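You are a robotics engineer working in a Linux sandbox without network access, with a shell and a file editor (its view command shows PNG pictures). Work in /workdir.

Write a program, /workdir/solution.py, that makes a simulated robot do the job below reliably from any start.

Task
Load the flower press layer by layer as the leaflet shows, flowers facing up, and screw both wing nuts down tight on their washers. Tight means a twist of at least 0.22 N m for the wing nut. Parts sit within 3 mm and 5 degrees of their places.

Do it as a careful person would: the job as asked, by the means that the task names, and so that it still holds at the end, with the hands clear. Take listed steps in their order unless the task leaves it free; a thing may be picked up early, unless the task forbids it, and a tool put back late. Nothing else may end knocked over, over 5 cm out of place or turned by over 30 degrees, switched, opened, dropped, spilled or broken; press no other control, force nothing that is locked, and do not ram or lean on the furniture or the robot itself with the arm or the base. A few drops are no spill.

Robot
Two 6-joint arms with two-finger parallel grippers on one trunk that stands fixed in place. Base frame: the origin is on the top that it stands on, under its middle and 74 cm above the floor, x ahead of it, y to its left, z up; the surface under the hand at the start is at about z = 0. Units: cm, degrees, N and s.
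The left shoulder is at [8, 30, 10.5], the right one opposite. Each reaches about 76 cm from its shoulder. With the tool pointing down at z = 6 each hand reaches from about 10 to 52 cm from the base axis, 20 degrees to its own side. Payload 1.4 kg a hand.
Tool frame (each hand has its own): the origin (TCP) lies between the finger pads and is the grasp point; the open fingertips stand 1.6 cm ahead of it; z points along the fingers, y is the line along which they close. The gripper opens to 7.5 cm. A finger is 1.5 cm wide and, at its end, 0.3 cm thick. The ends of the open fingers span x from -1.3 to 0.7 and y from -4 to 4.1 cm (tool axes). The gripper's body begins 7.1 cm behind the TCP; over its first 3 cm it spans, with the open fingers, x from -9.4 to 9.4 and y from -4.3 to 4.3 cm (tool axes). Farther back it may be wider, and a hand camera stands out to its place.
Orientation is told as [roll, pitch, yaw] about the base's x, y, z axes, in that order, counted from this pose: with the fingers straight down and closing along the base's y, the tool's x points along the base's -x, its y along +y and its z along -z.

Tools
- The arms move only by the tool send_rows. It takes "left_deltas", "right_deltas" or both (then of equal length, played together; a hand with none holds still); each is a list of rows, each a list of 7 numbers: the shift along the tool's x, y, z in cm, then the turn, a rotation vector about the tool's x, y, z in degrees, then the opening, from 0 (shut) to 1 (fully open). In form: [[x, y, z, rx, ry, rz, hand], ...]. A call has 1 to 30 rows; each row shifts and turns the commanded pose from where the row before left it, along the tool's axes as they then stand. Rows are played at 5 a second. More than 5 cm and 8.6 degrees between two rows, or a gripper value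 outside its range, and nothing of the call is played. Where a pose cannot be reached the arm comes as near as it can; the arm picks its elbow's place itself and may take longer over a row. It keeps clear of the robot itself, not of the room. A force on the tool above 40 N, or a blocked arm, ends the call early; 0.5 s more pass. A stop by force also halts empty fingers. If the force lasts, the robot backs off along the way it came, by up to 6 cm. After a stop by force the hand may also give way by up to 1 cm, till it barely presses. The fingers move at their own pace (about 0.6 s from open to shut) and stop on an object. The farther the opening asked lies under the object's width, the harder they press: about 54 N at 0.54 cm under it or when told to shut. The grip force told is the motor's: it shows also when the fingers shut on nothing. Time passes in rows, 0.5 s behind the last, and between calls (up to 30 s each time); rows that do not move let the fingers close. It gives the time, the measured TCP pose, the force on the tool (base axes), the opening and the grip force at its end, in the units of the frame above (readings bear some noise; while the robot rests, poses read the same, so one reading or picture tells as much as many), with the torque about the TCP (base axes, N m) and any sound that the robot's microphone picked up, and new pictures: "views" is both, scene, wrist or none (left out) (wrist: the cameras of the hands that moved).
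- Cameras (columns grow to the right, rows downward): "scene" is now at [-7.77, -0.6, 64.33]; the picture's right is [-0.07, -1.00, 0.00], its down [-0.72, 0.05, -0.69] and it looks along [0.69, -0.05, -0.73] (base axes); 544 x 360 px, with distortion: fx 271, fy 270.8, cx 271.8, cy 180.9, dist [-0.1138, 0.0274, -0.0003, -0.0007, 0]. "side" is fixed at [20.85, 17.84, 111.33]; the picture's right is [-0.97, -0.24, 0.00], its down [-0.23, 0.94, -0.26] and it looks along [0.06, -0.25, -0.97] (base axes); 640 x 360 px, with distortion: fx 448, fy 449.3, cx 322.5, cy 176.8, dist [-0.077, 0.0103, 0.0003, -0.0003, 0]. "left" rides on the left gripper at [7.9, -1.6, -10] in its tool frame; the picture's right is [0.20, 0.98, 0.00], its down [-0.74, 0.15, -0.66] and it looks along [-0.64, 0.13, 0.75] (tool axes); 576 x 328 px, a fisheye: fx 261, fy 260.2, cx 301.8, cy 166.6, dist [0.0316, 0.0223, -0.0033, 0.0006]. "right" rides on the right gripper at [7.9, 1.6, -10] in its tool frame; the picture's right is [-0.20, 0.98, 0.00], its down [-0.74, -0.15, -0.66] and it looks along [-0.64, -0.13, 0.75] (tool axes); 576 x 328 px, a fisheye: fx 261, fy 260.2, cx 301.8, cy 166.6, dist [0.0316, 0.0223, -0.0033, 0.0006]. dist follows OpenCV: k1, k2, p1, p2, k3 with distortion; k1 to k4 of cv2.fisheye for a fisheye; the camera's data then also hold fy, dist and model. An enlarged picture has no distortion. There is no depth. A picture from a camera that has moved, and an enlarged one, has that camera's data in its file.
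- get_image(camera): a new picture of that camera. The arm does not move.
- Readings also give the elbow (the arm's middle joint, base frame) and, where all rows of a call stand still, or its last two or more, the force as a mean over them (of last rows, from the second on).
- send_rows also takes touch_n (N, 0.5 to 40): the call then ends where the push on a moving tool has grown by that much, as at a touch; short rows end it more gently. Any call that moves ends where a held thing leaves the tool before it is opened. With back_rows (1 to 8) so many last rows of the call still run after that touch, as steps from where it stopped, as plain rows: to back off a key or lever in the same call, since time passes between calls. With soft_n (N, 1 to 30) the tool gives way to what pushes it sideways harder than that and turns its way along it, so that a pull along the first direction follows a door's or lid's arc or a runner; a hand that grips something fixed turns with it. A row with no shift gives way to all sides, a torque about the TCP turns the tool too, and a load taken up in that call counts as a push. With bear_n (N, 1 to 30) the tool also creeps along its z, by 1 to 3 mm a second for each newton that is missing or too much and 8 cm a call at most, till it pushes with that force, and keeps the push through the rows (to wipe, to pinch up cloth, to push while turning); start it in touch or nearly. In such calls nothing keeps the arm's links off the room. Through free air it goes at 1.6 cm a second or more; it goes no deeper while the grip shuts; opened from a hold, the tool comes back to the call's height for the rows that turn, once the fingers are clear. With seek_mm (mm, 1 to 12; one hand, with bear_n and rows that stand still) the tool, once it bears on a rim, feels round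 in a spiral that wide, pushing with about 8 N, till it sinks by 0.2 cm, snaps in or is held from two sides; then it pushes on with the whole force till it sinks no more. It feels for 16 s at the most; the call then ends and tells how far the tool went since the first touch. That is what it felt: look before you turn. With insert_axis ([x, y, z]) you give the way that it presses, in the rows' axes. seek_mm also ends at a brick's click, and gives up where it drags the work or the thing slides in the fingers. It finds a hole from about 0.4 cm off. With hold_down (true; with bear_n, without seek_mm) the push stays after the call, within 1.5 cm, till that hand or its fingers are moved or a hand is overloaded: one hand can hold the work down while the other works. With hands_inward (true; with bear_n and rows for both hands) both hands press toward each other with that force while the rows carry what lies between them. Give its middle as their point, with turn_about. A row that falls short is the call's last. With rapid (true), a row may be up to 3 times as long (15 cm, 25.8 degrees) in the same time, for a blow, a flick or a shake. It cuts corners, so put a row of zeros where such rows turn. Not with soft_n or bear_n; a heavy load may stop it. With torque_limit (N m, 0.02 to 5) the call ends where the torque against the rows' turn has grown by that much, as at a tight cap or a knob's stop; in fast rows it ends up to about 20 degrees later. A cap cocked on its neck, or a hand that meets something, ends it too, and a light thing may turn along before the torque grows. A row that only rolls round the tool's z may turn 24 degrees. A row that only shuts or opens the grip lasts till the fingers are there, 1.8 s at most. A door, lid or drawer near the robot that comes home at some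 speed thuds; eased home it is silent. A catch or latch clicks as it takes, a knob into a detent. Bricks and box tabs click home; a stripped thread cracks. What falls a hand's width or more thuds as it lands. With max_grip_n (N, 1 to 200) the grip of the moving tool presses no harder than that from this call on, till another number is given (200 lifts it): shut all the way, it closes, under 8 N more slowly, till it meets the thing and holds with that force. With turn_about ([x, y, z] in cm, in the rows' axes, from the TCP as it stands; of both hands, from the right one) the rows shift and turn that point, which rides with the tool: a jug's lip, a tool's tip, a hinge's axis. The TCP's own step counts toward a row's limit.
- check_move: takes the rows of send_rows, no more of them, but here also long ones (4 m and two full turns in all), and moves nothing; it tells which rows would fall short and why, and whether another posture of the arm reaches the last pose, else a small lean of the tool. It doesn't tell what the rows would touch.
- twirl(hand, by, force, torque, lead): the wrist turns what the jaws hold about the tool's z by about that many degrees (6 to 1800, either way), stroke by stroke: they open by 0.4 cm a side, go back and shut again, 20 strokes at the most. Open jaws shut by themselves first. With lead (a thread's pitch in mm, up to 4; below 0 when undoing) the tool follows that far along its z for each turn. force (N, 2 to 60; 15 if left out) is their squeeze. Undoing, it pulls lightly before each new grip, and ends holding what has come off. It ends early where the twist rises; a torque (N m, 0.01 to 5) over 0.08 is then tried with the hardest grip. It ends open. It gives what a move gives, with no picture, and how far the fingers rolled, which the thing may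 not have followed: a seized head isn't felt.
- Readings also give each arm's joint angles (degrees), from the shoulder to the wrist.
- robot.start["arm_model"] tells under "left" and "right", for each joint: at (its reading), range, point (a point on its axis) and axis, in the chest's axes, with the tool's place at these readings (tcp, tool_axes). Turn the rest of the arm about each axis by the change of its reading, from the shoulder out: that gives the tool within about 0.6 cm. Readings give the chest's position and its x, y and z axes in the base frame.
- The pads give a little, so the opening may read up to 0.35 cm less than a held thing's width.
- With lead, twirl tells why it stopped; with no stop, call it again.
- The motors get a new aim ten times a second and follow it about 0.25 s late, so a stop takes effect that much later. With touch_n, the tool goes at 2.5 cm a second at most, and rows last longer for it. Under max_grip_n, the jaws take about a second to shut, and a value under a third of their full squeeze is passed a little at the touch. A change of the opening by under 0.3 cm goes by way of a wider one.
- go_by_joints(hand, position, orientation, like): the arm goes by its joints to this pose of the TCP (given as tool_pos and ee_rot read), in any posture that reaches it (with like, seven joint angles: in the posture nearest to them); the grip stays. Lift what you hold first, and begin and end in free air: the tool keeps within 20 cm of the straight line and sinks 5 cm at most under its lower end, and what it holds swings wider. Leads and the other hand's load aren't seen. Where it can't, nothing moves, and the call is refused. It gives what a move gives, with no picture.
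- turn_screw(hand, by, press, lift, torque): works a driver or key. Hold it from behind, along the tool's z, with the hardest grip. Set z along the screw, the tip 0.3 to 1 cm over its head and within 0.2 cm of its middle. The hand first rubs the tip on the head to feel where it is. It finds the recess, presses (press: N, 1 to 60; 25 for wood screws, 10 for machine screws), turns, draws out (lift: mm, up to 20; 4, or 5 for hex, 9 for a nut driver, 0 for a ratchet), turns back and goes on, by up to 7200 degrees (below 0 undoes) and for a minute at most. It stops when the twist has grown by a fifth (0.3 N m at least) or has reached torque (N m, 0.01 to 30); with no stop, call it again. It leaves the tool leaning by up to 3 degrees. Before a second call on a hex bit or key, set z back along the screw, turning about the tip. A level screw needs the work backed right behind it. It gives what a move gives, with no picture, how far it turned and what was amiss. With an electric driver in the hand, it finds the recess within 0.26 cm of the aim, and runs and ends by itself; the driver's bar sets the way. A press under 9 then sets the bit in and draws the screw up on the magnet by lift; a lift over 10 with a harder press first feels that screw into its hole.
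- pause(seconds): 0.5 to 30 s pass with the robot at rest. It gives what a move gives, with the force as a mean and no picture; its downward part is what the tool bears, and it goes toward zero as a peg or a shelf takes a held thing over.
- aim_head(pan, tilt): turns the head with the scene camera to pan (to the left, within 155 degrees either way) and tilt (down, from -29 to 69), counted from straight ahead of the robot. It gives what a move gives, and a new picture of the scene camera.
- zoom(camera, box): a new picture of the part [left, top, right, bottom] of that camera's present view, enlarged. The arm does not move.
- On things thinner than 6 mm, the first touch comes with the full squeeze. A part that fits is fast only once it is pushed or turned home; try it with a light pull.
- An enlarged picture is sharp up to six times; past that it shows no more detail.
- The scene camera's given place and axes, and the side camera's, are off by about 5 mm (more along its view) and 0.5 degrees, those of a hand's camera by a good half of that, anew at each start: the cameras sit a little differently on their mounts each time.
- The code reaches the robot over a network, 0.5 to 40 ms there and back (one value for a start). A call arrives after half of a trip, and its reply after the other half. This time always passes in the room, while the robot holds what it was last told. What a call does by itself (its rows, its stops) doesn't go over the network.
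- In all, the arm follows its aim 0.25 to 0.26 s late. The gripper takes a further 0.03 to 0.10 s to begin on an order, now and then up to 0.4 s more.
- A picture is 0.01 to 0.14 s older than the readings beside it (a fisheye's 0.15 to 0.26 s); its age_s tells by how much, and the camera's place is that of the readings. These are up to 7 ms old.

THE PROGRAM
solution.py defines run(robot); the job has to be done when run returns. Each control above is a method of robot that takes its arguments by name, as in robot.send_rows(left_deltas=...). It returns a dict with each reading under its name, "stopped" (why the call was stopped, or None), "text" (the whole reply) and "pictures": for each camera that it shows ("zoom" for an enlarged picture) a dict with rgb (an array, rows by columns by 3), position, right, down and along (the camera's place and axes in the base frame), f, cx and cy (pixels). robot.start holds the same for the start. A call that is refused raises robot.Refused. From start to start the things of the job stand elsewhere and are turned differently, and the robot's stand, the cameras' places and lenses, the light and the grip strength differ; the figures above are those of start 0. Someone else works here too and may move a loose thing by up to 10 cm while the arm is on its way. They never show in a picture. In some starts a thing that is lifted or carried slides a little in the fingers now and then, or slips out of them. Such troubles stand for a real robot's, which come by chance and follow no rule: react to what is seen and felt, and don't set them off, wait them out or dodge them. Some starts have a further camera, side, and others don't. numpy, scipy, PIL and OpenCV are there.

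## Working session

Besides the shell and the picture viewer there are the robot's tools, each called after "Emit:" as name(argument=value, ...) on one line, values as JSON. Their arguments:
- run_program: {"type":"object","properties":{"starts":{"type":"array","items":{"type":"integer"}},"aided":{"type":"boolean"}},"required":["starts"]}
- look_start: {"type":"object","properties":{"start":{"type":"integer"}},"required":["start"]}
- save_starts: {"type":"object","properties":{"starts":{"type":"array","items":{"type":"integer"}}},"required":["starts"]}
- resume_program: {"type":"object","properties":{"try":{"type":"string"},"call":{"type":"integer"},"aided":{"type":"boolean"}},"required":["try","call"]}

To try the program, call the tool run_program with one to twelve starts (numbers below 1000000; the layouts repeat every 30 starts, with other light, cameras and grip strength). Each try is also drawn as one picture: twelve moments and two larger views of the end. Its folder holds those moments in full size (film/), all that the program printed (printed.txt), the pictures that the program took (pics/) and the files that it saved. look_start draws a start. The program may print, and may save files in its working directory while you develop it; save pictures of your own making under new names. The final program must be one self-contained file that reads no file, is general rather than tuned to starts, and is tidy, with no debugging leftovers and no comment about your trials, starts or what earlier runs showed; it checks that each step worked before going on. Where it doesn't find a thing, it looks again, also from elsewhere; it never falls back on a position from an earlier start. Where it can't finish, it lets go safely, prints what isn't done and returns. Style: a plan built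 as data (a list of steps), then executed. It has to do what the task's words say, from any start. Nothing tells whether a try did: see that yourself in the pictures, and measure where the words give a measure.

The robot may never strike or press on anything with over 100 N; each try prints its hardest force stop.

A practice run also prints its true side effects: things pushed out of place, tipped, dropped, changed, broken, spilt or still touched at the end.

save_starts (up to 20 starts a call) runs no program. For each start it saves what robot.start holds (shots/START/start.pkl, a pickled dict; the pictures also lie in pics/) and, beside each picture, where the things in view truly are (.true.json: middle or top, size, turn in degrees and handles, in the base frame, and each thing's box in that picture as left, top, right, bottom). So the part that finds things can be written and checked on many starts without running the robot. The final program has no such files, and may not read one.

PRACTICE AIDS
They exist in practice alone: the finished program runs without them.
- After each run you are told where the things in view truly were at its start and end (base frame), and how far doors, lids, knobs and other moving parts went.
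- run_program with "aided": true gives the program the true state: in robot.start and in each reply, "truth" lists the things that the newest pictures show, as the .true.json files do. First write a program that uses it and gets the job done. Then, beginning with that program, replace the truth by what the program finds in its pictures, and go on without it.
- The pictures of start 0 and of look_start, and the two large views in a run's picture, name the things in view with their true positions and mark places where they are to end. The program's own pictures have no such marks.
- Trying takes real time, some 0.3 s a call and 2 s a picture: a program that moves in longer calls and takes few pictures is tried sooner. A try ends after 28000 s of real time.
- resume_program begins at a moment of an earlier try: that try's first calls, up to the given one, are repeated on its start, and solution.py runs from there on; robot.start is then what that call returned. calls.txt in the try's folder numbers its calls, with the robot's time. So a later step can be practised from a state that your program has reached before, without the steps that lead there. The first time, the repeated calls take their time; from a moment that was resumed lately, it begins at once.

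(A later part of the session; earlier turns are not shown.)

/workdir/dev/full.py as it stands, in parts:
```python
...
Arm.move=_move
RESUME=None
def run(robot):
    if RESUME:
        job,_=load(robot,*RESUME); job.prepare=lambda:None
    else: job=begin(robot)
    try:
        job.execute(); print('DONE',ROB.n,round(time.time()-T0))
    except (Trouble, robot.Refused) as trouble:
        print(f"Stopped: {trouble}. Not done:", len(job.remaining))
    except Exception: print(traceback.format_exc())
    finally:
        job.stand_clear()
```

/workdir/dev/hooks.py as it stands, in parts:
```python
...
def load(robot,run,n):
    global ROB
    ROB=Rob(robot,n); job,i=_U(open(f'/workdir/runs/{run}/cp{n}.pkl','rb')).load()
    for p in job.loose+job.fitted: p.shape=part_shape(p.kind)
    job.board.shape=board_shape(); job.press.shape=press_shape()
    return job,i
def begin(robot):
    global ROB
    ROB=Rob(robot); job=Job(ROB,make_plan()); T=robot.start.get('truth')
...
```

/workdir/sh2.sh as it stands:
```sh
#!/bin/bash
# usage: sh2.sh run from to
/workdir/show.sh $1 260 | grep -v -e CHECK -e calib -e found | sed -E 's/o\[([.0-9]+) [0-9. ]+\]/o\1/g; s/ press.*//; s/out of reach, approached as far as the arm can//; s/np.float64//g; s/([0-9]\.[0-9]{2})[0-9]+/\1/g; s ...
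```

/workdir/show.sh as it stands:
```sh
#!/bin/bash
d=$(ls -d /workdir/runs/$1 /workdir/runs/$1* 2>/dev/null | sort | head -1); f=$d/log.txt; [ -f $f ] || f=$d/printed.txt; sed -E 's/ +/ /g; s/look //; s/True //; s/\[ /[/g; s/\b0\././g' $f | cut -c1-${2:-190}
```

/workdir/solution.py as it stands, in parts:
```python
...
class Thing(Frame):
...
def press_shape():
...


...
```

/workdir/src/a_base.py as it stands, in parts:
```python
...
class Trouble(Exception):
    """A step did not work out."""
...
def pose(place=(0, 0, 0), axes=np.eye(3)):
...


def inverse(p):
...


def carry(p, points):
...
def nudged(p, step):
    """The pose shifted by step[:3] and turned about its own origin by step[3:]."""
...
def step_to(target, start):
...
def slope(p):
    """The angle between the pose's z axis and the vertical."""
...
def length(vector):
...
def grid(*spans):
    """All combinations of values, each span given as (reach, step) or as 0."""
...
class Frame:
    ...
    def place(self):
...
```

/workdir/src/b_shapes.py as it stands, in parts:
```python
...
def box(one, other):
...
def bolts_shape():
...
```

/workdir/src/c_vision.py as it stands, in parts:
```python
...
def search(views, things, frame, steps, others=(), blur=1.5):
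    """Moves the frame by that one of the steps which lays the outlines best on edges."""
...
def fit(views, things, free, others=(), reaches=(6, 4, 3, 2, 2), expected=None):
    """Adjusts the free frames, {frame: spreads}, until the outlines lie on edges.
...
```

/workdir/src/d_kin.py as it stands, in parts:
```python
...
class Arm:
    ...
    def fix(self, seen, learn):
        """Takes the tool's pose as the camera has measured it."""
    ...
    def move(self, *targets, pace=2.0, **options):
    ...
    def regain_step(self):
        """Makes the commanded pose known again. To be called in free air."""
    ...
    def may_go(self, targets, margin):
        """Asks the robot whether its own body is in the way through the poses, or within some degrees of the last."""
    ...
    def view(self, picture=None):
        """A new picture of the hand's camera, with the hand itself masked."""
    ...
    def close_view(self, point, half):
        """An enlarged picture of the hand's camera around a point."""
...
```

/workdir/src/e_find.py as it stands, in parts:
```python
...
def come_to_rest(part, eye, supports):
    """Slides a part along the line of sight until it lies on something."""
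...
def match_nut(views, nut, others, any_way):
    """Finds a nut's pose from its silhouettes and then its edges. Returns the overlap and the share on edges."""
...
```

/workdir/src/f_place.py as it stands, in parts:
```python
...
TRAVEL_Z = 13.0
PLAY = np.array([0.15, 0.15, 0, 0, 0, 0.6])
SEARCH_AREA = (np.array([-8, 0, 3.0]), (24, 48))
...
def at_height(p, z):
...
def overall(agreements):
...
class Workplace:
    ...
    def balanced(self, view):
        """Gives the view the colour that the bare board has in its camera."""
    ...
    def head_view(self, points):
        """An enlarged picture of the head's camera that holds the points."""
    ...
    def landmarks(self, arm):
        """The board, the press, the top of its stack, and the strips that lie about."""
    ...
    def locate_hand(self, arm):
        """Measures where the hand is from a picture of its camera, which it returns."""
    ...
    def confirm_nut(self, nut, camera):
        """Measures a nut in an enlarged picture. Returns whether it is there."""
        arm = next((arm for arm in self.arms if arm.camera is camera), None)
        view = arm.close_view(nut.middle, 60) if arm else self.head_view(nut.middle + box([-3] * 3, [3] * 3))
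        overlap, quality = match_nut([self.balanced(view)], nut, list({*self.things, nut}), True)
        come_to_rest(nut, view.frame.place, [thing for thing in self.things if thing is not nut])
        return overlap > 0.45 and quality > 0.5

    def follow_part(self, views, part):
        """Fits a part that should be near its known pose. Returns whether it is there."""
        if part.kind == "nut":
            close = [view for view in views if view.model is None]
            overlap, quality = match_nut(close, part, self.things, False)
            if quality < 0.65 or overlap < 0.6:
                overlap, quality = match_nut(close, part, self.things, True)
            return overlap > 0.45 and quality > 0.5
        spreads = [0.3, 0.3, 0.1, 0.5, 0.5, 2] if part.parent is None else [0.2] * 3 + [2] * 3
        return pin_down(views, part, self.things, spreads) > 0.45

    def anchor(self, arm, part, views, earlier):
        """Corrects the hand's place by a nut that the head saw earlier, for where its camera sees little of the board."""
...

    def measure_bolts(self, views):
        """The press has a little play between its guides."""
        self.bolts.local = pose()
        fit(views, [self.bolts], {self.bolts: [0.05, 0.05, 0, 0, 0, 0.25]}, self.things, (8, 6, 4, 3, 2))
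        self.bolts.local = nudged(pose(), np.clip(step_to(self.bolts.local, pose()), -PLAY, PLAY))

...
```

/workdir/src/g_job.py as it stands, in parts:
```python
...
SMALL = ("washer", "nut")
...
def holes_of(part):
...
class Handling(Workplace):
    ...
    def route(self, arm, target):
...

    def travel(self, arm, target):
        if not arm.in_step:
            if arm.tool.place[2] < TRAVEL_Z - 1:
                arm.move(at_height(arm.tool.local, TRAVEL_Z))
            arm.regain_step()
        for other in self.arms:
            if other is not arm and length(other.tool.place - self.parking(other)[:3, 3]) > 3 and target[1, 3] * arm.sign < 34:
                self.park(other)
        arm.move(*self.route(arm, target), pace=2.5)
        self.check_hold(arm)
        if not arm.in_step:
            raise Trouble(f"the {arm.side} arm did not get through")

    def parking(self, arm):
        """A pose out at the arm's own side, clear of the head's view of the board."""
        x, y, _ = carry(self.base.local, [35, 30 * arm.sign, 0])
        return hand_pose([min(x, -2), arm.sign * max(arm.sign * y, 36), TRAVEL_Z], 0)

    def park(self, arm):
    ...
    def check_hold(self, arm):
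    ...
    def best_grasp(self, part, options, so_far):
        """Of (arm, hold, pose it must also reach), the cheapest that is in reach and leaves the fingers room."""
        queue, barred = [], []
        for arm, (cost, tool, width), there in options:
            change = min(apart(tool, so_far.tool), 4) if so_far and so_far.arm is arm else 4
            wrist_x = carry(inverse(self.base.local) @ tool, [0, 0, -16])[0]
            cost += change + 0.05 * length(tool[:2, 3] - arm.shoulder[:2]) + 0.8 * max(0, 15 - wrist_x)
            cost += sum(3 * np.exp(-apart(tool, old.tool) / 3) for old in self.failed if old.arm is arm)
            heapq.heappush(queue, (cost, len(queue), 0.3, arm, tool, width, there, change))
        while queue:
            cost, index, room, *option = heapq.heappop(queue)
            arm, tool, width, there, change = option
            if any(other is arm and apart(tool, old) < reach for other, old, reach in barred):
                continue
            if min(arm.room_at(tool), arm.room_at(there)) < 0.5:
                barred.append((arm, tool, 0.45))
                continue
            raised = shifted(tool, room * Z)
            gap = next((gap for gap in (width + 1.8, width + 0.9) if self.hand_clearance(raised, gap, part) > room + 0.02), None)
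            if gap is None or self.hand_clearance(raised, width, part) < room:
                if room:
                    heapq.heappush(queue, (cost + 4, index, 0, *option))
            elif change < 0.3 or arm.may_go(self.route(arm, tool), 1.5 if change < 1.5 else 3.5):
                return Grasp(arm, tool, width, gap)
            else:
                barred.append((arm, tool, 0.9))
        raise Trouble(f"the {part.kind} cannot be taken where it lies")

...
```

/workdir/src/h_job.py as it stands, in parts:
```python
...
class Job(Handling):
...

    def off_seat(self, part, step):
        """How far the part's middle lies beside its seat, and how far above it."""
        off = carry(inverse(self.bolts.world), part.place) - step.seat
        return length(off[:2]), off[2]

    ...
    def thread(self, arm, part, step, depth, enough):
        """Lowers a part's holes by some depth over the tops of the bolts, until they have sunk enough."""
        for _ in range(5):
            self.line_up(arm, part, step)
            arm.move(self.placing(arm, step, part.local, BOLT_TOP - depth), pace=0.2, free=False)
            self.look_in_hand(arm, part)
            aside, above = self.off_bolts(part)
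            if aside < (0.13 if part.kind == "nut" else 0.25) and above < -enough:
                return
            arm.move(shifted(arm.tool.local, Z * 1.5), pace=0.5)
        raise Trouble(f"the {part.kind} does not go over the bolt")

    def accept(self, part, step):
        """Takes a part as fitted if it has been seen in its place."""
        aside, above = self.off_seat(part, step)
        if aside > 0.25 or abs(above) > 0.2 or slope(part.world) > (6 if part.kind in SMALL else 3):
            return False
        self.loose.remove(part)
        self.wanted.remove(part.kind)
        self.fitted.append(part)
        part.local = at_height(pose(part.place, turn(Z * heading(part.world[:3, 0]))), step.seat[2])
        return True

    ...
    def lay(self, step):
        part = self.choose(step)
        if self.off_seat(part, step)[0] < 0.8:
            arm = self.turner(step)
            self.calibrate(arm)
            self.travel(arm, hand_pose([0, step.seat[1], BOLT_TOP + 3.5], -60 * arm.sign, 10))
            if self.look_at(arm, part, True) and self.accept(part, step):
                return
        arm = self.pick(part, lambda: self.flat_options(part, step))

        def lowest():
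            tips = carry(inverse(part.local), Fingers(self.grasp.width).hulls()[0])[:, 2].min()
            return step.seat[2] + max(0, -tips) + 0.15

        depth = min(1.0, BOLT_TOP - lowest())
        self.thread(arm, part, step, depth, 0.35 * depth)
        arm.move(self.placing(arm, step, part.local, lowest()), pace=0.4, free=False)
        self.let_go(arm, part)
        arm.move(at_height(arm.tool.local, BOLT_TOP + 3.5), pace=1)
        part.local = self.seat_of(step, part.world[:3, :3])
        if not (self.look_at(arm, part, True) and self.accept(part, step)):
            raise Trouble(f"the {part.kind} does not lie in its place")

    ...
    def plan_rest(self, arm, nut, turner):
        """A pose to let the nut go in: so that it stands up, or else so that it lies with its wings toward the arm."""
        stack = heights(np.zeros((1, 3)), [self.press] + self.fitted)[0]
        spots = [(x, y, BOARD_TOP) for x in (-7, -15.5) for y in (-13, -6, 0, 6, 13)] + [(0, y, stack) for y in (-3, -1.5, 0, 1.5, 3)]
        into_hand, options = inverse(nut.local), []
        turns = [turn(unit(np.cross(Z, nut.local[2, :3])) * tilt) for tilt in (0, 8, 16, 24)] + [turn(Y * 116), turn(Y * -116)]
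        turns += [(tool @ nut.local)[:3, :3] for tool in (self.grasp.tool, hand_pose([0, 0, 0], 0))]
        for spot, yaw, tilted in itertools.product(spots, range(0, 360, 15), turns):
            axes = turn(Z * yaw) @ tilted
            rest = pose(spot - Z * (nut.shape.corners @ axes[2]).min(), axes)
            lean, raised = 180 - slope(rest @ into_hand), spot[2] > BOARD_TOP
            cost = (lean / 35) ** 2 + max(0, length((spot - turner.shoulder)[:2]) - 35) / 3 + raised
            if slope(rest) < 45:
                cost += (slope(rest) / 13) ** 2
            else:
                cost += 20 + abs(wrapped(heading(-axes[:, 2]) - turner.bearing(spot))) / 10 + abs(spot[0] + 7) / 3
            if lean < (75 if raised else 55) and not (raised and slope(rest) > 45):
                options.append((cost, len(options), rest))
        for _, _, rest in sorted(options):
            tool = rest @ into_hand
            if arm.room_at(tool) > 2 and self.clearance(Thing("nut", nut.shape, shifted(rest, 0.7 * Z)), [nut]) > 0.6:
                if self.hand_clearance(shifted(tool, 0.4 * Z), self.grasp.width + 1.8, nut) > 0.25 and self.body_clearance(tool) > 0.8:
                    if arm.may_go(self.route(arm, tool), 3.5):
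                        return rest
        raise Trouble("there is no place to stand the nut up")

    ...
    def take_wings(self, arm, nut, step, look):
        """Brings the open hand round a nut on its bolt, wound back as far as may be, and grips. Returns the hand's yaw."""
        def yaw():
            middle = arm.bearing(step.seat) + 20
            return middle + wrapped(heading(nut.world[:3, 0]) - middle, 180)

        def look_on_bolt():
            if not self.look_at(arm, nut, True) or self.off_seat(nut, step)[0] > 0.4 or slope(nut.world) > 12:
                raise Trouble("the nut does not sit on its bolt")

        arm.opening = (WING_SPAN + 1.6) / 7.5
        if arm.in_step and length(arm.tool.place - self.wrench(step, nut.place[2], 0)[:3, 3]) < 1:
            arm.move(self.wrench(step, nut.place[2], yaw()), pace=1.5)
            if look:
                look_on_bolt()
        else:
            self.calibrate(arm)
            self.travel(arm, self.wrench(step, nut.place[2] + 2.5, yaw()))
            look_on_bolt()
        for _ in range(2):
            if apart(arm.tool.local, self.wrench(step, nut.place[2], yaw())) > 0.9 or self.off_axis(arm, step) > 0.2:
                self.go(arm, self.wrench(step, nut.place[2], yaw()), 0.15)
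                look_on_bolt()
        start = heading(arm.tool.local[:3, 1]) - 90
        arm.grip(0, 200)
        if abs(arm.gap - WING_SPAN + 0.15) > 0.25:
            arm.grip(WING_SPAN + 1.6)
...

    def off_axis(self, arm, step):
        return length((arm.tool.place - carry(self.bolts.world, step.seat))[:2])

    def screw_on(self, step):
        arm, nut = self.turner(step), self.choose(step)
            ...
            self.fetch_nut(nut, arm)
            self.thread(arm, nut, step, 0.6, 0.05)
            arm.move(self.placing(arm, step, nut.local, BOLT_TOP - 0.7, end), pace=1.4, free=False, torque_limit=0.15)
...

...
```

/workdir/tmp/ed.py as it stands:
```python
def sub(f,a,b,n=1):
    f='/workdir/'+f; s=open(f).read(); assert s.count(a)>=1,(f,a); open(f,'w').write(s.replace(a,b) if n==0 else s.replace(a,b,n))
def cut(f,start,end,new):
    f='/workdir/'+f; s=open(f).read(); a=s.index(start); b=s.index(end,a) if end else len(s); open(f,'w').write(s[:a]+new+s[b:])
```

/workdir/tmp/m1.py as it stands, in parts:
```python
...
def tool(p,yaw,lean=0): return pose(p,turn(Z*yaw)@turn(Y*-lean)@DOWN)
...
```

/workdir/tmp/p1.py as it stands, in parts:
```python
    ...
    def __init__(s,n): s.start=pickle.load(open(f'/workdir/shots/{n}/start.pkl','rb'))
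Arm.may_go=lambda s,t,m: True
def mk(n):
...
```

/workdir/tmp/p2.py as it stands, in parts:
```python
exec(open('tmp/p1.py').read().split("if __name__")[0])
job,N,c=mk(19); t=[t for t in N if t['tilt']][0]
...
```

View /workdir/tmp/a.png

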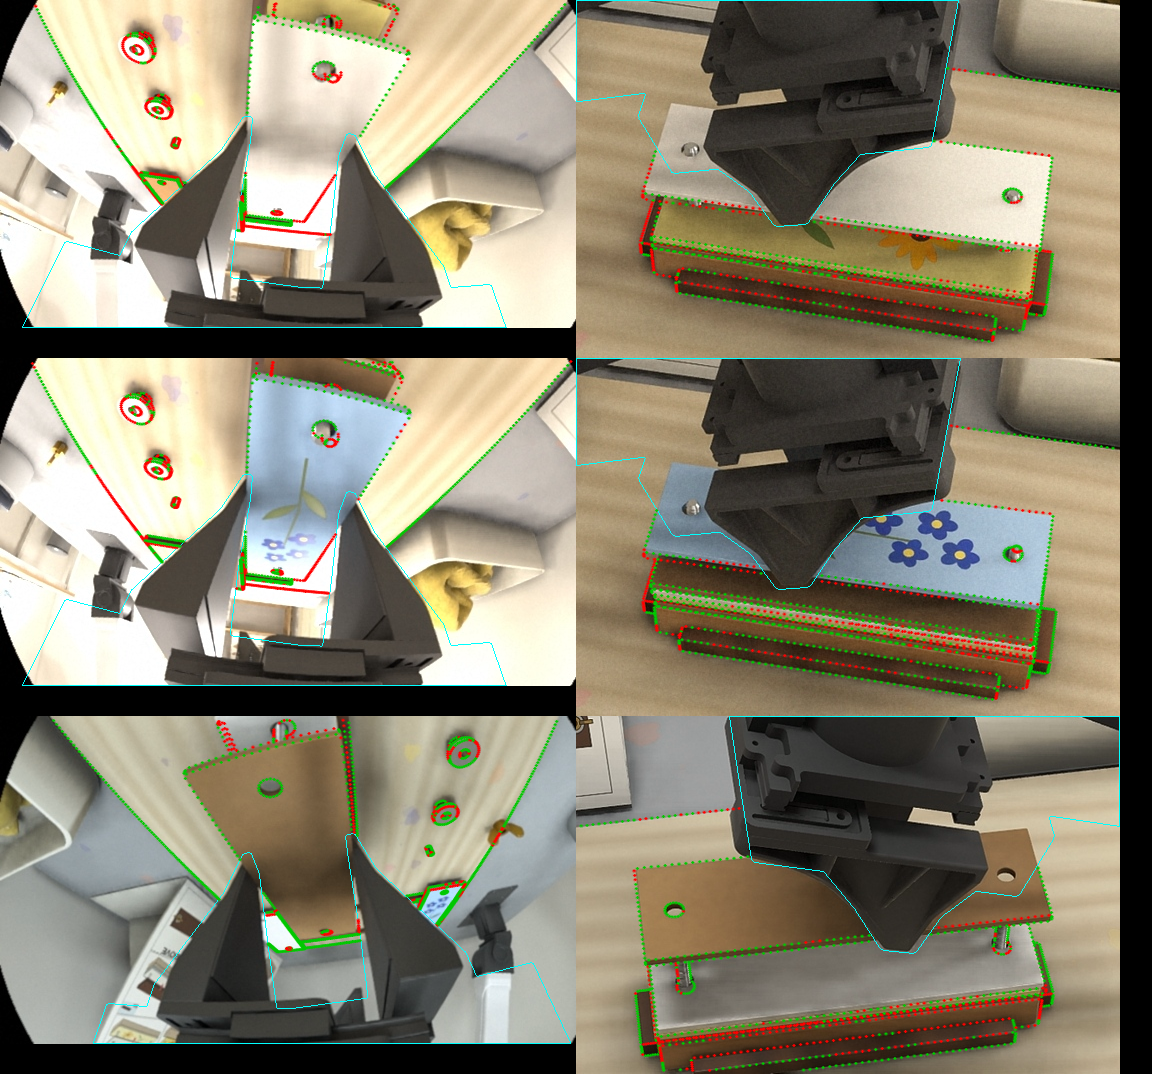

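```bash
cd /workdir; cat > tmp/e.py <<'E'
from ed import *
cut('src/f_place.py','    def measure_bolts',None,'''    def refine(self, arm, part, views):
        """Fits the hand and a part to all views at once. Returns a score for how well everything agrees."""
        marks = [mark for mark in self.landmarks(arm) if mark not in (part, self.bolts)]
        free = {arm.tool: [0.1] * 3 + [0.6] * 3, part: [0.2] * 3 + [2] * 3}
        agreements = fit(views, marks + [part], free, self.things, (5, 4, 3, 2, 2))
        return 2 * overall(agreements)[0] + agreements[part][0]

    def measure_bolts(self, views):
        fit(views, [self.bolts], {self.bolts: [0.05, 0.05, 0, 0, 0, 0.25]}, self.things, (8, 6, 4, 3, 2))
        self.bolts.local = nudged(pose(), np.clip(step_to(self.bolts.local, pose()), -PRESS_PLAY, PRESS_PLAY))

    def look_at(self, arm, part, with_head=False, earlier=None):
        """Measures the hand and a part, and with the head also the bolts. Returns whether the part is where it was.

        A held strip screens the board from the hand's camera, so the hand is then also placed by the head's view.
        """
        views, small = [self.locate_hand(arm)], part.shape.radius < 5
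        if small:
            views.append(self.balanced(arm.close_view(part.middle, 60)))
        if with_head:
            views.append(self.head_view(part.middle + box(*np.outer([-1, 1], [3, 3, 3] if small else [4, 10, 3]))))
        screened = with_head and not small and part.parent is arm.tool
        start, outcomes = (arm.tool.local, part.local), []
        for by_head in (False, True) if screened else (False,):
            arm.tool.local, part.local = start
            if self.follow_part(views[:1] if by_head else views, part):
                if by_head:
                    search(views[1:], [part], arm.tool, grid((0.6, 0.05), (0.3, 0.1), 0, 0, 0, 0), self.things, 1)
                if earlier is not None:
                    self.anchor(arm, part, views, earlier)
                score = self.refine(arm, part, views) if with_head else 0
                outcomes.append((score, arm.tool.local, part.local))
        _, arm.tool.local, part.local = max(outcomes, key=lambda outcome: outcome[0], default=(0, *start))
        if outcomes and with_head:
            arm.fix(arm.tool.local, False)
            if not screened:
                self.measure_bolts(views[-2:])
        return bool(outcomes)
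''')
sub('src/f_place.py','PLAY = np.array([0.15, 0.15, 0, 0, 0, 0.6])','PRESS_PLAY = np.array([0.13, 0.13, 0, 0, 0, 0.5])')
cut('src/f_place.py','        overlap, quality = match_nut([self.balanced(view)]','    def follow_part','''        overlap, quality = match_nut([self.balanced(view)], nut, list({*self.things, nut}), True)
        others = [thing for thing in self.things if thing is not nut]
        come_to_rest(nut, view.frame.place, [thing for thing in others if thing.kind != "nut"])
        return overlap > 0.45 and quality > 0.5 and all(length(t.middle - nut.middle) > 1.3 for t in others if t.kind == "nut")

''')
cut('src/g_job.py','    def travel','    def parking','''    def make_way(self, arm, target):
        """Parks the other arm, unless the target lies far out at this arm's own side."""
        for other in self.arms:
            if other is not arm and length(other.tool.place - self.parking(other)[:3, 3]) > 3 and target[1, 3] * arm.sign < 34:
                self.park(other)

    def travel(self, arm, target):
        if not arm.in_step:
            if arm.tool.place[2] < TRAVEL_Z - 1:
                arm.move(at_height(arm.tool.local, TRAVEL_Z))
            arm.regain_step()
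        self.make_way(arm, target)
        arm.move(*self.route(arm, target), pace=2.5)
        self.check_hold(arm)
        if not arm.in_step:
            raise Trouble(f"the {arm.side} arm did not get through")

    def may_travel(self, arm, target, margin):
        self.make_way(arm, target)
        return arm.may_go(self.route(arm, target), margin)

''')
sub('src/g_job.py','arm.may_go(self.route(arm, tool), 1.5','self.may_travel(arm, tool, 1.5')
sub('src/h_job.py','arm.may_go(self.route(arm, tool), 3.5)','self.may_travel(arm, tool, 3.5)')
sub('src/h_job.py','''            if aside < (0.13 if part.kind == "nut" else 0.25) and above < -enough:''','''            if aside < 0.3 and above < -enough:''')
sub('src/h_job.py','self.thread(arm, nut, step, 0.6, 0.05)','self.thread(arm, nut, step, 0.6, 0.07)')
sub('src/h_job.py','''        aside, above = self.off_seat(part, step)
        if aside > 0.25 or abs(above) > 0.2 or slope(part.world) > (6 if part.kind in SMALL else 3):''','''        above = np.abs(holes_of(part)[:, 2] - step.seat[2]).max()
        if self.off_seat(part, step) > 0.28 or above > 0.22 or slope(part.world) > 7:''')
sub('src/h_job.py','''        """How far the part's middle lies beside its seat, and how far above it."""
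        off = carry(inverse(self.bolts.world), part.place) - step.seat
        return length(off[:2]), off[2]''','''        """How far the part's middle lies beside its seat."""
        return length((part.place - carry(self.bolts.world, step.seat))[:2])''')
sub('src/h_job.py','self.off_seat(part, step)[0]','self.off_seat(part, step)',0)
sub('src/h_job.py','self.off_seat(nut, step)[0]','self.off_seat(nut, step)',0)
sub('src/h_job.py','self.off_axis(arm, step)','self.off_seat(arm.tool, step)',0)
cut('src/h_job.py','    def off_axis','    def screw_on','')
sub('src/h_job.py','''    def off_seat(self, part, step):
        """How far the part's middle lies beside its seat."""
        return length((part.place -''','''    def off_seat(self, frame, step):
        """How far a part's middle, or a hand, is beside the step's seat."""
        return length((frame.place -''')
sub('tmp/p1.py','Arm.may_go=lambda s,t,m: True','Handling.may_travel=lambda *a: True')
E
cd tmp && python3 e.py && cd .. && (timeout 550 python3 tmp/r5.py 023_start2 50 260 > tmp/a.txt 2>&1 &  timeout 550 python3 tmp/r5.py 023_start15 85 215 > tmp/b.txt 2>&1; wait); cat tmp/a.txt tmp/b.txt | sed -E 's/ +/ /g; s/\b0\././g; s/\[ /[/g; s/ \]/]/g; s/ z .*//; s/ (l|r) .*err//' | paste -sd' '
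```

```text
56 [-.06 .01 .03] 63 [-.05 .02 -.01] 66 [-.03 -.02 -.02] 70 [-.09 . -.] 77 [-.02 -.01 .07] 80 [-.14 -.08 .08] 83 [-.08 -.02 -.04] 88 [-.01 -.06 -.07] 105 [-.07 -.07 -.03] 109 [-.02 -.01 -.05] 112 [-. -.01 -.04] 117 [-.08 -.01 -.09] 131 [-.01 -. -.01] 138 [-.03 -.02 .03] 142 [-.07 -.02 .01] 148 [-.01 -.02 .02] 151 [-.04 -.04 .02] 155 [-.11 .03 -.01] 159 [-.01 .01 -.02] 163 [-.01 -.05 -.] 166 [-.07 .04 .01] 170 [-.04 -.07 .05] 175 [-.1 .03 -.] 178 [-.03 .02 .01] 182 [-.09 -.03 -.02] 187 [-.01 .03 .05] 194 [-.05 -.04 -.02] 198 [-.08 -.04 -.02] 201 [-.07 -.04 -.01] 205 [-.07 -.06 -.03] 208 [-.08 .03 -.02] 215 [-.09 -.02 -.02] 218 [-.1 .02 -.] 243 [-.17 -.05 .13] 246 [-.02 -.01 -.] 250 [-.06 -.06 .05] 254 [-.01 -.01 .05] 257 [-.07 . .03] 88 [-.08 -.1 -.04] 95 [-.01 -.04 -.03] 98 [-.1 -.11 .05] 103 [-.12 -.12 -.01] 116 [-.06 -.06 -.04] 121 [-.07 -.01 -.07] 124 [-.07 -.07 .04] 129 [-.11 -.07 .01] 143 [-.08 -.05 -.04] 147 [.01 -.1 -.03] 150 [-.1 -.08 .05] 155 [-.12 -.07 -.11] 166 [.01 -.07 -.11] 180 [-.05 -.11 .04] 184 [-.03 -.12 -.05] 187 [-.12 -.11 .08] 192 [-.1 -.03 .02] 206 [-.06 -.11 -.01] 210 [-.03 -.07 -.02] 213 [-.07 -.04 .01]
```

```bash
cd /workdir; cat > tmp/e.py <<'E'
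from ed import *
sub('dev/hooks.py','''job.press.shape=press_shape()
''','''job.press.shape=press_shape()
    if not hasattr(job,'bolts'):
        job.press.local=pose(); job.bolts=Thing('bolts',bolts_shape(),pose()); job.fixtures=[job.board,job.press,job.bolts]
''')
sub('dev/full.py','RESUME=None\n','')
E
cd tmp && python3 e.py && cd .. && cat > build.sh <<'E'
#!/bin/bash
# build.sh full [run call]
cd /workdir && cat src/*.py dev/hooks.py dev/$1.py > solution.py
if [ -n "$2" ]; then echo "RESUME=('$2',$3)" >> solution.py; else echo "RESUME=None" >> solution.py; fi
python3 -c "import ast;ast.parse(open('solution.py').read())"
E
./build.sh full 023_start15 337
```

```text
(no output)
```

Emit:
resume_program(try="023_start15", call=337, aided=true)

```text
start 15: the program ran to its end; ended at 569 s after 3 calls; force stops 0; side effects: none; picture: runs/025_start15/film.png
truly, at the start (base frame, cm): press card middle [30.7, 32.5, 2.8], turned -90.0 degrees; yellow flower sheet middle [38.9, -18.5, 2.8], turned -90.0 degrees; white blotter middle [38.9, 32.5, 2.8], turned -90.0 degrees; press card middle [22.5, -18.5, 2.8], turned -90.0 degrees; blue flower sheet middle [22.5, 32.5, 2.8], turned -90.0 degrees; white blotter middle [47.1, 32.5, 2.8], turned -90.0 degrees; press plate middle [30.7, -18.5, 3.2], turned -90.0 degrees; press washer middle [26.5, 10.0, 2.9], turned -90.0 degrees; press washer middle [26.5, 4.0, 2.9], turned -90.0 degrees; wing nut middle [15.1, 16.1, 1.1], turned 123.0 degrees; wing nut middle [13.3, 2.5, 1.1], turned -146.0 degrees; flower press leaflet middle [62.8, 36.6, 13.3], turned -90.0 degrees; press base middle [37.5, 7.0, 5.1], turned -90.0 degrees; drawing board middle [34.5, 7.0, 1.5], turned -90.0 degrees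; washing basket middle [62.7, -39.0, 3.0], turned -90.0 degrees; blue painting shirt middle [63.3, -40.1, 3.8], its own corners (two of the hem, then the upper outer ends) [[61.0, -43.1, 0.5], [62.0, -37.3, 0.5], [60.1, -30.6, 0.5], [67.6, -45.1, 0.5]], the middle of its top edge [63.7, -36.6, 6.4], 17% lying open
truly, at the end (base frame, cm): press card middle [37.5, 7.0, 4.0], turned -90.0 degrees; yellow flower sheet middle [37.6, 7.0, 4.4], turned -90.0 degrees; white blotter middle [37.6, 7.1, 4.8], turned -90.0 degrees; press card middle [37.6, 7.1, 5.2], turned -90.0 degrees; blue flower sheet middle [37.6, 7.2, 5.6], turned -90.0 degrees; white blotter middle [37.6, 7.1, 5.9], turned -90.0 degrees; press plate middle [37.4, 6.9, 6.7], turned -90.0 degrees; press washer middle [37.5, 14.3, 7.5], turned -90.0 degrees; press washer middle [37.6, -0.2, 7.5], turned -89.0 degrees; wing nut middle [15.1, 16.1, 1.1], turned 123.0 degrees; wing nut middle [13.3, 2.5, 1.1], turned -146.0 degrees; flower press leaflet middle [62.8, 36.6, 13.3], turned -90.0 degrees; washing basket middle [62.7, -39.0, 3.0], turned -90.0 degrees; blue painting shirt middle [63.3, -40.1, 3.8], its own corners (two of the hem, then the upper outer ends) [[61.0, -43.1, 0.5], [62.0, -37.3, 0.5], [60.1, -30.6, 0.5], [67.6, -45.1, 0.5]], the middle of its top edge [63.7, -36.6, 6.4], 17% lying open; yellow painting shirt middle [62.1, -8.9, 3.8], its own corners (two of the hem, then the upper outer ends) [[64.4, -5.9, 0.5], [63.4, -11.7, 0.5], [65.3, -18.4, 0.5], [57.8, -3.9, 0.5]], the middle of its top edge [61.7, -12.4, 6.4], 18% lying open; washing basket middle [62.7, -10.0, 3.0], turned -90.0 degrees
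Traceback (most recent call last):
  File "solution.py", line 1938, in run
    job.execute(); print('DONE',ROB.n,round(time.time()-T0))
    ~~~~~~~~~~~^^
  File "solution.py", line 1548, in execute
    self.attempt(self.remaining[0])
    ~~~~~~~~~~~~^^^^^^^^^^^^^^^^^^^
  File "solution.py", line 1925, in _attempt
    save(s,len(s.remaining)); say('STEP',step.action,step.kind,'clock',s.arms[0].reply.get('clock'),s.arms[1].reply.get('clock')); _att(s,step)
    ~~~~^^^^^^^^^^^^^^^^^^^^
  File "solution.py", line 1896, in save
    _P(open(f'cp{ROB.n}.pkl','wb')).dump((job,i)); say('CHECKPOINT',i,'t',time.time()-T0)
    ~~~~~~~~~~~~~~~~~~~~~~~~~~~~~~~~~~~~^^^^^^^^^
AttributeError: Can't get local object 'run.<locals>.<lambda>'
```

```bash
cd /workdir; sed -i 's/job.prepare=lambda:None/Job.prepare=lambda s:None/' dev/full.py; ./build.sh full 023_start15 337
```

```text
(no output)
```

Emit:
resume_program(try="023_start15", call=337, aided=true)

```text
start 15: the program ran to its end; ended at 1116 s after 324 calls; force stops 0; side effects: press base tipped; picture: runs/026_start15/film.png
truly, at the start (base frame, cm): press card middle [30.7, 32.5, 2.8], turned -90.0 degrees; yellow flower sheet middle [38.9, -18.5, 2.8], turned -90.0 degrees; white blotter middle [38.9, 32.5, 2.8], turned -90.0 degrees; press card middle [22.5, -18.5, 2.8], turned -90.0 degrees; blue flower sheet middle [22.5, 32.5, 2.8], turned -90.0 degrees; white blotter middle [47.1, 32.5, 2.8], turned -90.0 degrees; press plate middle [30.7, -18.5, 3.2], turned -90.0 degrees; press washer middle [26.5, 10.0, 2.9], turned -90.0 degrees; press washer middle [26.5, 4.0, 2.9], turned -90.0 degrees; wing nut middle [15.1, 16.1, 1.1], turned 123.0 degrees; wing nut middle [13.3, 2.5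, 1.1], turned -146.0 degrees; flower press leaflet middle [62.8, 36.6, 13.3], turned -90.0 degrees; press base middle [37.5, 7.0, 5.1], turned -90.0 degrees; drawing board middle [34.5, 7.0, 1.5], turned -90.0 degrees; washing basket middle [62.7, -39.0, 3.0], turned -90.0 degrees; blue painting shirt middle [63.3, -40.1, 3.8], its own corners (two of the hem, then the upper outer ends) [[61.0, -43.1, 0.5], [62.0, -37.3, 0.5], [60.1, -30.6, 0.5], [67.6, -45.1, 0.5]], the middle of its top edge [63.7, -36.6, 6.4], 17% lying open
truly, at the end (base frame, cm): press card middle [43.3, 8.1, 4.7], turned -93.0 degrees; yellow flower sheet middle [42.9, 8.1, 4.8], turned -93.0 degrees; white blotter middle [42.5, 8.1, 4.8], turned -93.0 degrees; press card middle [41.8, 8.2, 5.2], turned -93.0 degrees; blue flower sheet middle [41.4, 8.2, 5.2], turned -93.0 degrees; white blotter middle [40.9, 8.2, 5.2], turned -93.0 degrees; press plate middle [40.2, 8.1, 5.4], turned -93.0 degrees; press washer middle [39.7, 15.5, 5.5], turned -113.0 degrees; press washer middle [39.0, 0.9, 5.5], turned -94.0 degrees; wing nut middle [38.5, 15.6, 5.9], turned -120.0 degrees; wing nut middle [13.3, 2.5, 1.1], turned -146.0 degrees; flower press leaflet middle [62.8, 36.6, 13.3], turned -90.0 degrees; washing basket middle [62.7, -39.0, 3.0], turned -90.0 degrees; blue painting shirt middle [63.3, -40.1, 3.8], its own corners (two of the hem, then the upper outer ends) [[61.0, -43.1, 0.5], [62.0, -37.3, 0.5], [60.1, -30.6, 0.5], [67.6, -45.1, 0.5]], the middle of its top edge [63.7, -36.6, 6.4], 17% lying open; yellow painting shirt middle [62.1, -8.9, 3.8], its own corners (two of the hem, then the upper outer ends) [[64.4, -5.9, 0.5], [63.4, -11.7, 0.5], [65.3, -18.4, 0.5], [57.8, -3.9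, 0.5]], the middle of its top edge [61.7, -12.4, 6.4], 18% lying open; washing basket middle [62.7, -10.0, 3.0], turned -90.0 degrees
screw_on nut: the nut does not sit on its bolt
screw_on nut: the nut cannot be made out in the hand
screw_on nut: the left arm did not get through
screw_on nut: the left arm did not get through
screw_on nut: the nut cannot be taken where it lies
screw_on nut: the nut is not where it was
screw_on nut: the nut is not where it was
Stopped: gave up after 7 tries. Not done: 4
```

```bash
cd /workdir; ./sh2.sh 026_start15 | sed -E 's/m\[[^]]*\] m/m/' | cut -c1-170 | head -130
```

```text
[337] STEP screw_on nut clock 496.2 560.4
[340] grasp l [-22.47 9.03 2.26] lean 0 j[69. -19. 144. 55. 90. -78.] w 3.94 gap 5.74 askew 1.06 t 6
[345] l nut o.72 o.72 m[.77 .89] tool [-. .55 -.1 .3 -.65 .02] part [-22.42 9.08 .] tilt .08 bolt err [-.02 -.02 -.02]
[349] l nut o.67 o.67 m[.85 .93] tool [.01 .06 -.01 -.02 -.18 .1] part [-22.43 9.08 .01] tilt .47 bolt err [-.03 -.02 -.02]
[350] mv l [-22.42 9.08 2.22] -146 F [1.2 . .9] T -.03 gap 5.68
[351] grip (0, 30) 3.86 25.5
[357] l nut o.96 m[.88 .59] o.89 tool [-. -.07 .02 .06 .06 -.04] part [.1 7.49 9.95] tilt .44 bolt [.2 1.45] err [-. -. .02]
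[361] l nut o.96 m[.86 .57] o.89 tool [.04 -.02 -.04 .01 -.07 -.01] part [-.03 7.36 8.95] tilt .26 bolt [.04 .45] err [-.02 -.03 .02]
[362] mv l [. 7.35 10.37] 65 F [3.6 -.8 2.5] T -.06 gap 3.86
[365] l nut o.93 m[.85 .58] o.75 tool [-.03 -.07 .05 -.19 .21 -.1] part [-.04 7.33 8.31] tilt .33 bolt [.03 -.19] err [-.04 -.08 -.02]
[367] mv l [-.14 7.5 10.42] -114 F [3.5 -2.4 3.5] T .11 gap 3.86
[368] grip ((5.43),) 5.48 .0
[373] l nut False o.94 m[.82 .44] tool [.01 .02 -.01 -.1 .11 .06] part [-.01 7.32 8.25] tilt .0 bolt [. -.25] err [-.01 -.08 .03]
[373] PRINT screw_on nut: the nut does not sit on its bolt
[383] grasp l [.47 7.44 9.92] lean 0 j[18. 20. 86. 73. 90. 81.] w 3.94 gap 5.74 askew 3.5 t 172
[387] l nut o.98 m[.8 .89] tool [.06 -.04 -.58 .04 .23 .03] part [.02 7.4 7.63] tilt .23 bolt err [.02 -.01 -.59]
[392] l nut o.97 m[.87 .83] tool [.07 .02 -.09 .06 -.02 .05] part [.01 7.37 7.63] tilt .38 bolt err [.02 -.03 -.59]
[393] mv l [.05 7.36 10.12] 65 F [-.2 -.6 1.1] T -.02 gap 5.78
[394] mv l [.11 7.39 9.89] 65 F [.4 .1 1.6] T -.04 gap 5.78
[395] grip (0, 30) 3.86 25.7
[400] l nut o.86 m[.82 .63] o.72 tool [-.1 -.02 .43 .06 -.17 -.06] part [-.16 7.81 10.04] tilt 6.27 bolt [.52 1.54] err [-.07 -.01 .01]
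[408] l nut o.91 m[.73 .59] o.73 tool [.02 .02 . .2 .1 .1] part [-.1 7.48 9.12] tilt 2.98 bolt [.21 .62] err [-.02 -.07 -.]
[416] l nut o.85 m[.65 .55] o.71 tool [-.02 .06 .03 -.04 -.14 .06] part [-.19 7.35 9.14] tilt 2.91 bolt [.22 .64] err [-.11 -.11 .12]
[424] l nut o.87 m[.66 .61] o.72 tool [.05 .09 .01 -.09 -.03 .11] part [-.16 7.54 9.13] tilt 2.76 bolt [.33 .63] err [-.07 -.11 .1]
[425] mv l [-.06 7.64 11.09] 65 F [2. 3.7 13.8] T .07 gap 3.86
[428] l nut o.89 m[.62 .64] o.69 tool [. -.06 .07 -.03 .09 -.1] part [-.14 7.49 9.1] tilt 3.69 bolt [.3 .6] err [-.05 -.08 .07]
[433] l nut o.89 m[.62 .61] o.72 tool [-.07 -.22 -.11 .1 .04 -.36] part [-.13 7.44 9.09] tilt 3.55 bolt [.26 .59] err [-.03 -.03 .07]
[441] l nut False o.93 m[.57 .33] tool [.01 .13 .01 -.28 .13 .12] part [.02 7.35 9.05] tilt .29 bolt [.1 .55] err [-.08 .06 .02]
[441] PRINT screw_on nut: the nut cannot be made out in the hand
[443] mv l [.33 7.62 11.22] 65 F [.8 2.8 11.9] T -.06 gap 3.86
[444] grip ((5.43),) 5.45 .0
[456] grasp l [.44 7.68 10.79] lean 5 j[34. 20. 86. 75. 95. -81.] w 3.94 gap 5.74 askew 1.52 t 594
[460] l nut o.63 o.61 m[.76 .89] tool [-.07 -.13 -.02 -.1 -.45 .02] part [.02 7.76 9.18] tilt 3.14 bolt err [-.09 . .15]
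[461] grasp l [-.02 7.62 11.42] lean 5 j[34. 19. 85. 76. 95. -80.] w 3.94 gap 5.74 askew 2.2 t 606
[465] l nut o.6 o.6 m[.74 .88] tool [-.03 -.06 -. .09 -.2 -.1] part [-.03 7.7 9.18] tilt 3.22 bolt err [-.14 -.06 .16]
[466] mv l [-.05 7.52 11.53] -114 F [-.5 .2 .9] T .03 gap 5.74
[467] grip (0, 30) 3.86 31.6
[474] l nut o.75 m[.85 .6] o.68 tool [-.06 -.09 -.07 .3 -.06 -.13] part [-.35 7.49 9.55] tilt 4.77 bolt [.46 1.05] err [-.07 -.09 .02]
[487] l nut o.76 m[.85 .59] o.66 tool [-.02 .09 .01 .03 -.04 .02] part [-.48 7.58 9.28] tilt 1.28 bolt [.58 .78] err [-.05 -.03 .06]
[496] l nut o.73 o.73 m[.86 .62] o.66 tool [.05 .03 .01 .01 .14 .06] part [-.55 7.73 9.29] tilt 1.7 bolt [.74 .79] err [-.12 -.08 .07]
[506] l nut o.74 o.74 m[.86 .59] o.68 tool [-.03 -.07 .02 .03 -.03 -.05] part [-.52 7.3 9.25] tilt 1.34 bolt [.53 .75] err [-.1 -.01 .03]
[507] mv l [-.58 7.34 11.29] 65 F [-1.1 .7 10.5] T .04 gap 3.86
[510] l nut o.74 o.74 m[.86 .57] o.68 tool [-.03 -.06 .03 -.18 .08 -.04] part [-.61 7.29 9.15] tilt .47 bolt [.63 .65] err [-. -.02 .03]
[522] l nut o.72 o.72 m[.87 .58] o.65 tool [-.01 .05 -.12 .21 -.08 .04] part [-.35 7.57 9.41] tilt 2.1 bolt [.46 .91] err [-.11 -.03 -.01]
[530] l nut o.75 o.74 m[.85 .59] o.62 tool [.04 -.02 .02 .05 .07 .07] part [-.41 7.45 9.22] tilt 1.32 bolt [.43 .72] err [-.08 -.06 .]
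[539] l nut o.71 o.7 m[.85 .61] o.62 tool [.01 .01 .03 -.03 -.01 -.03] part [-.7 7.57 9.37] tilt 3.12 bolt [.76 .87] err [-.05 -.04 -.05]
[547] l nut o.72 o.72 m[.82 .58] o.65 tool [-.01 -.05 -.09 .02 .03 -.09] part [-.69 7.58 9.41] tilt 3.67 bolt [.75 .91] err [-.02 -.02 -.02]
[548] mv l [-1.07 7.42 11.02] 65 F [-2.9 2.3 12.8] T .04 gap 3.83
[551] l nut o.73 o.73 m[.86 .59] o.69 tool [-. .09 .13 -.09 -.05 .03] part [-1.03 7.53 9.18] tilt .49 bolt [.99 .68] err [-.03 -.08 .06]
[569] l nut o.69 o.69 m[.85 .58] o.64 tool [.01 -.06 -.13 .29 .05 -.06] part [-.4 7.46 9.48] tilt 2.31 bolt [.32 .98] err [-.06 -.03 -.04]
[577] l nut o.71 o.71 m[.88 .58] o.69 tool [-.01 -.04 -.02 -.07 .05 -.11] part [-.72 7.53 9.28] tilt 1.7 bolt [.66 .78] err [-.09 -.08 .06]
[589] l nut o.72 o.72 m[.86 .57] o.68 tool [.04 -.06 .05 -.13 -.01 .11] part [.17 7.22 9.44] tilt 4.87 bolt [.24 .94] err [-.03 -.09 .01]
[601] l nut o.73 o.73 m[.89 .89] o.69 tool [.04 -.06 .1 -.58 .01 -.08] part [1.24 7.02 10.14] tilt 8.47 bolt [1.33 1.64] err [-. .02 .11]
[602] mv l [-.05 6.81 10.71] 65 F [2.1 -.6 9.] T -.06 gap 3.56
[605] l nut o.7 o.7 m[.88 .89] o.66 tool [. . .15 -.64 .09 -.17] part [.05 6.94 9.21] tilt 2.09 bolt [.47 .71] err [-.09 .02 .09]
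[616] PRINT screw_on nut: the left arm did not get through
[618] STOPPED send_rows stopped in row 26 (left hand): the held thing left the tool; the commanded pose is now the measured one
[618] PRINT screw_on nut: the left arm did not get through
[628] grasp l [-1.16 8.2 8.96] lean 0 j[29. 24. 84. 72. 90. -32.] w 3.94 gap 5.74 askew 164.31 t 1596
[632] l nut o.64 o.64 m[.78 .82] tool [.05 -.07 -.04 .07 .12 -.05] part [2.05 8.43 5.51] tilt 160.43 bolt err [.85 -.48 -1.41]
[632] PRINT screw_on nut: the nut cannot be taken where it lies
[641] grasp l [-1.51 8.83 9.] lean 45 j[13. -7. 126. 28. 58. -39.] w 3.94 gap 5.74 askew 119.21 t 1670
[645] l nut False o.53 o.47 m[.78 .24] tool [-.14 -.01 -.02 -.18 .57 -.32] part [-1.05 7.81 9.52] tilt 163.97 bolt err [-2.14 -.51 2.58]
[645] PRINT screw_on nut: the nut is not where it was
[654] grasp r [-.97 7.83 9.05] lean 40 j[41. 56. 46. 68. 51. 106.] w 3.94 gap 5.74 askew 155.45 t 1694
[658] r nut False o.76 m[.73 .48] tool [-.07 .03 .36 -.88 .3 .21] part [-1.05 7.8 9.52] tilt 164.02 bolt err [-2.14 -.51 2.59]
[658] PRINT screw_on nut: the nut is not where it was
[658] PRINT Stopped: gave up after 7 tries. Not done: 4
```

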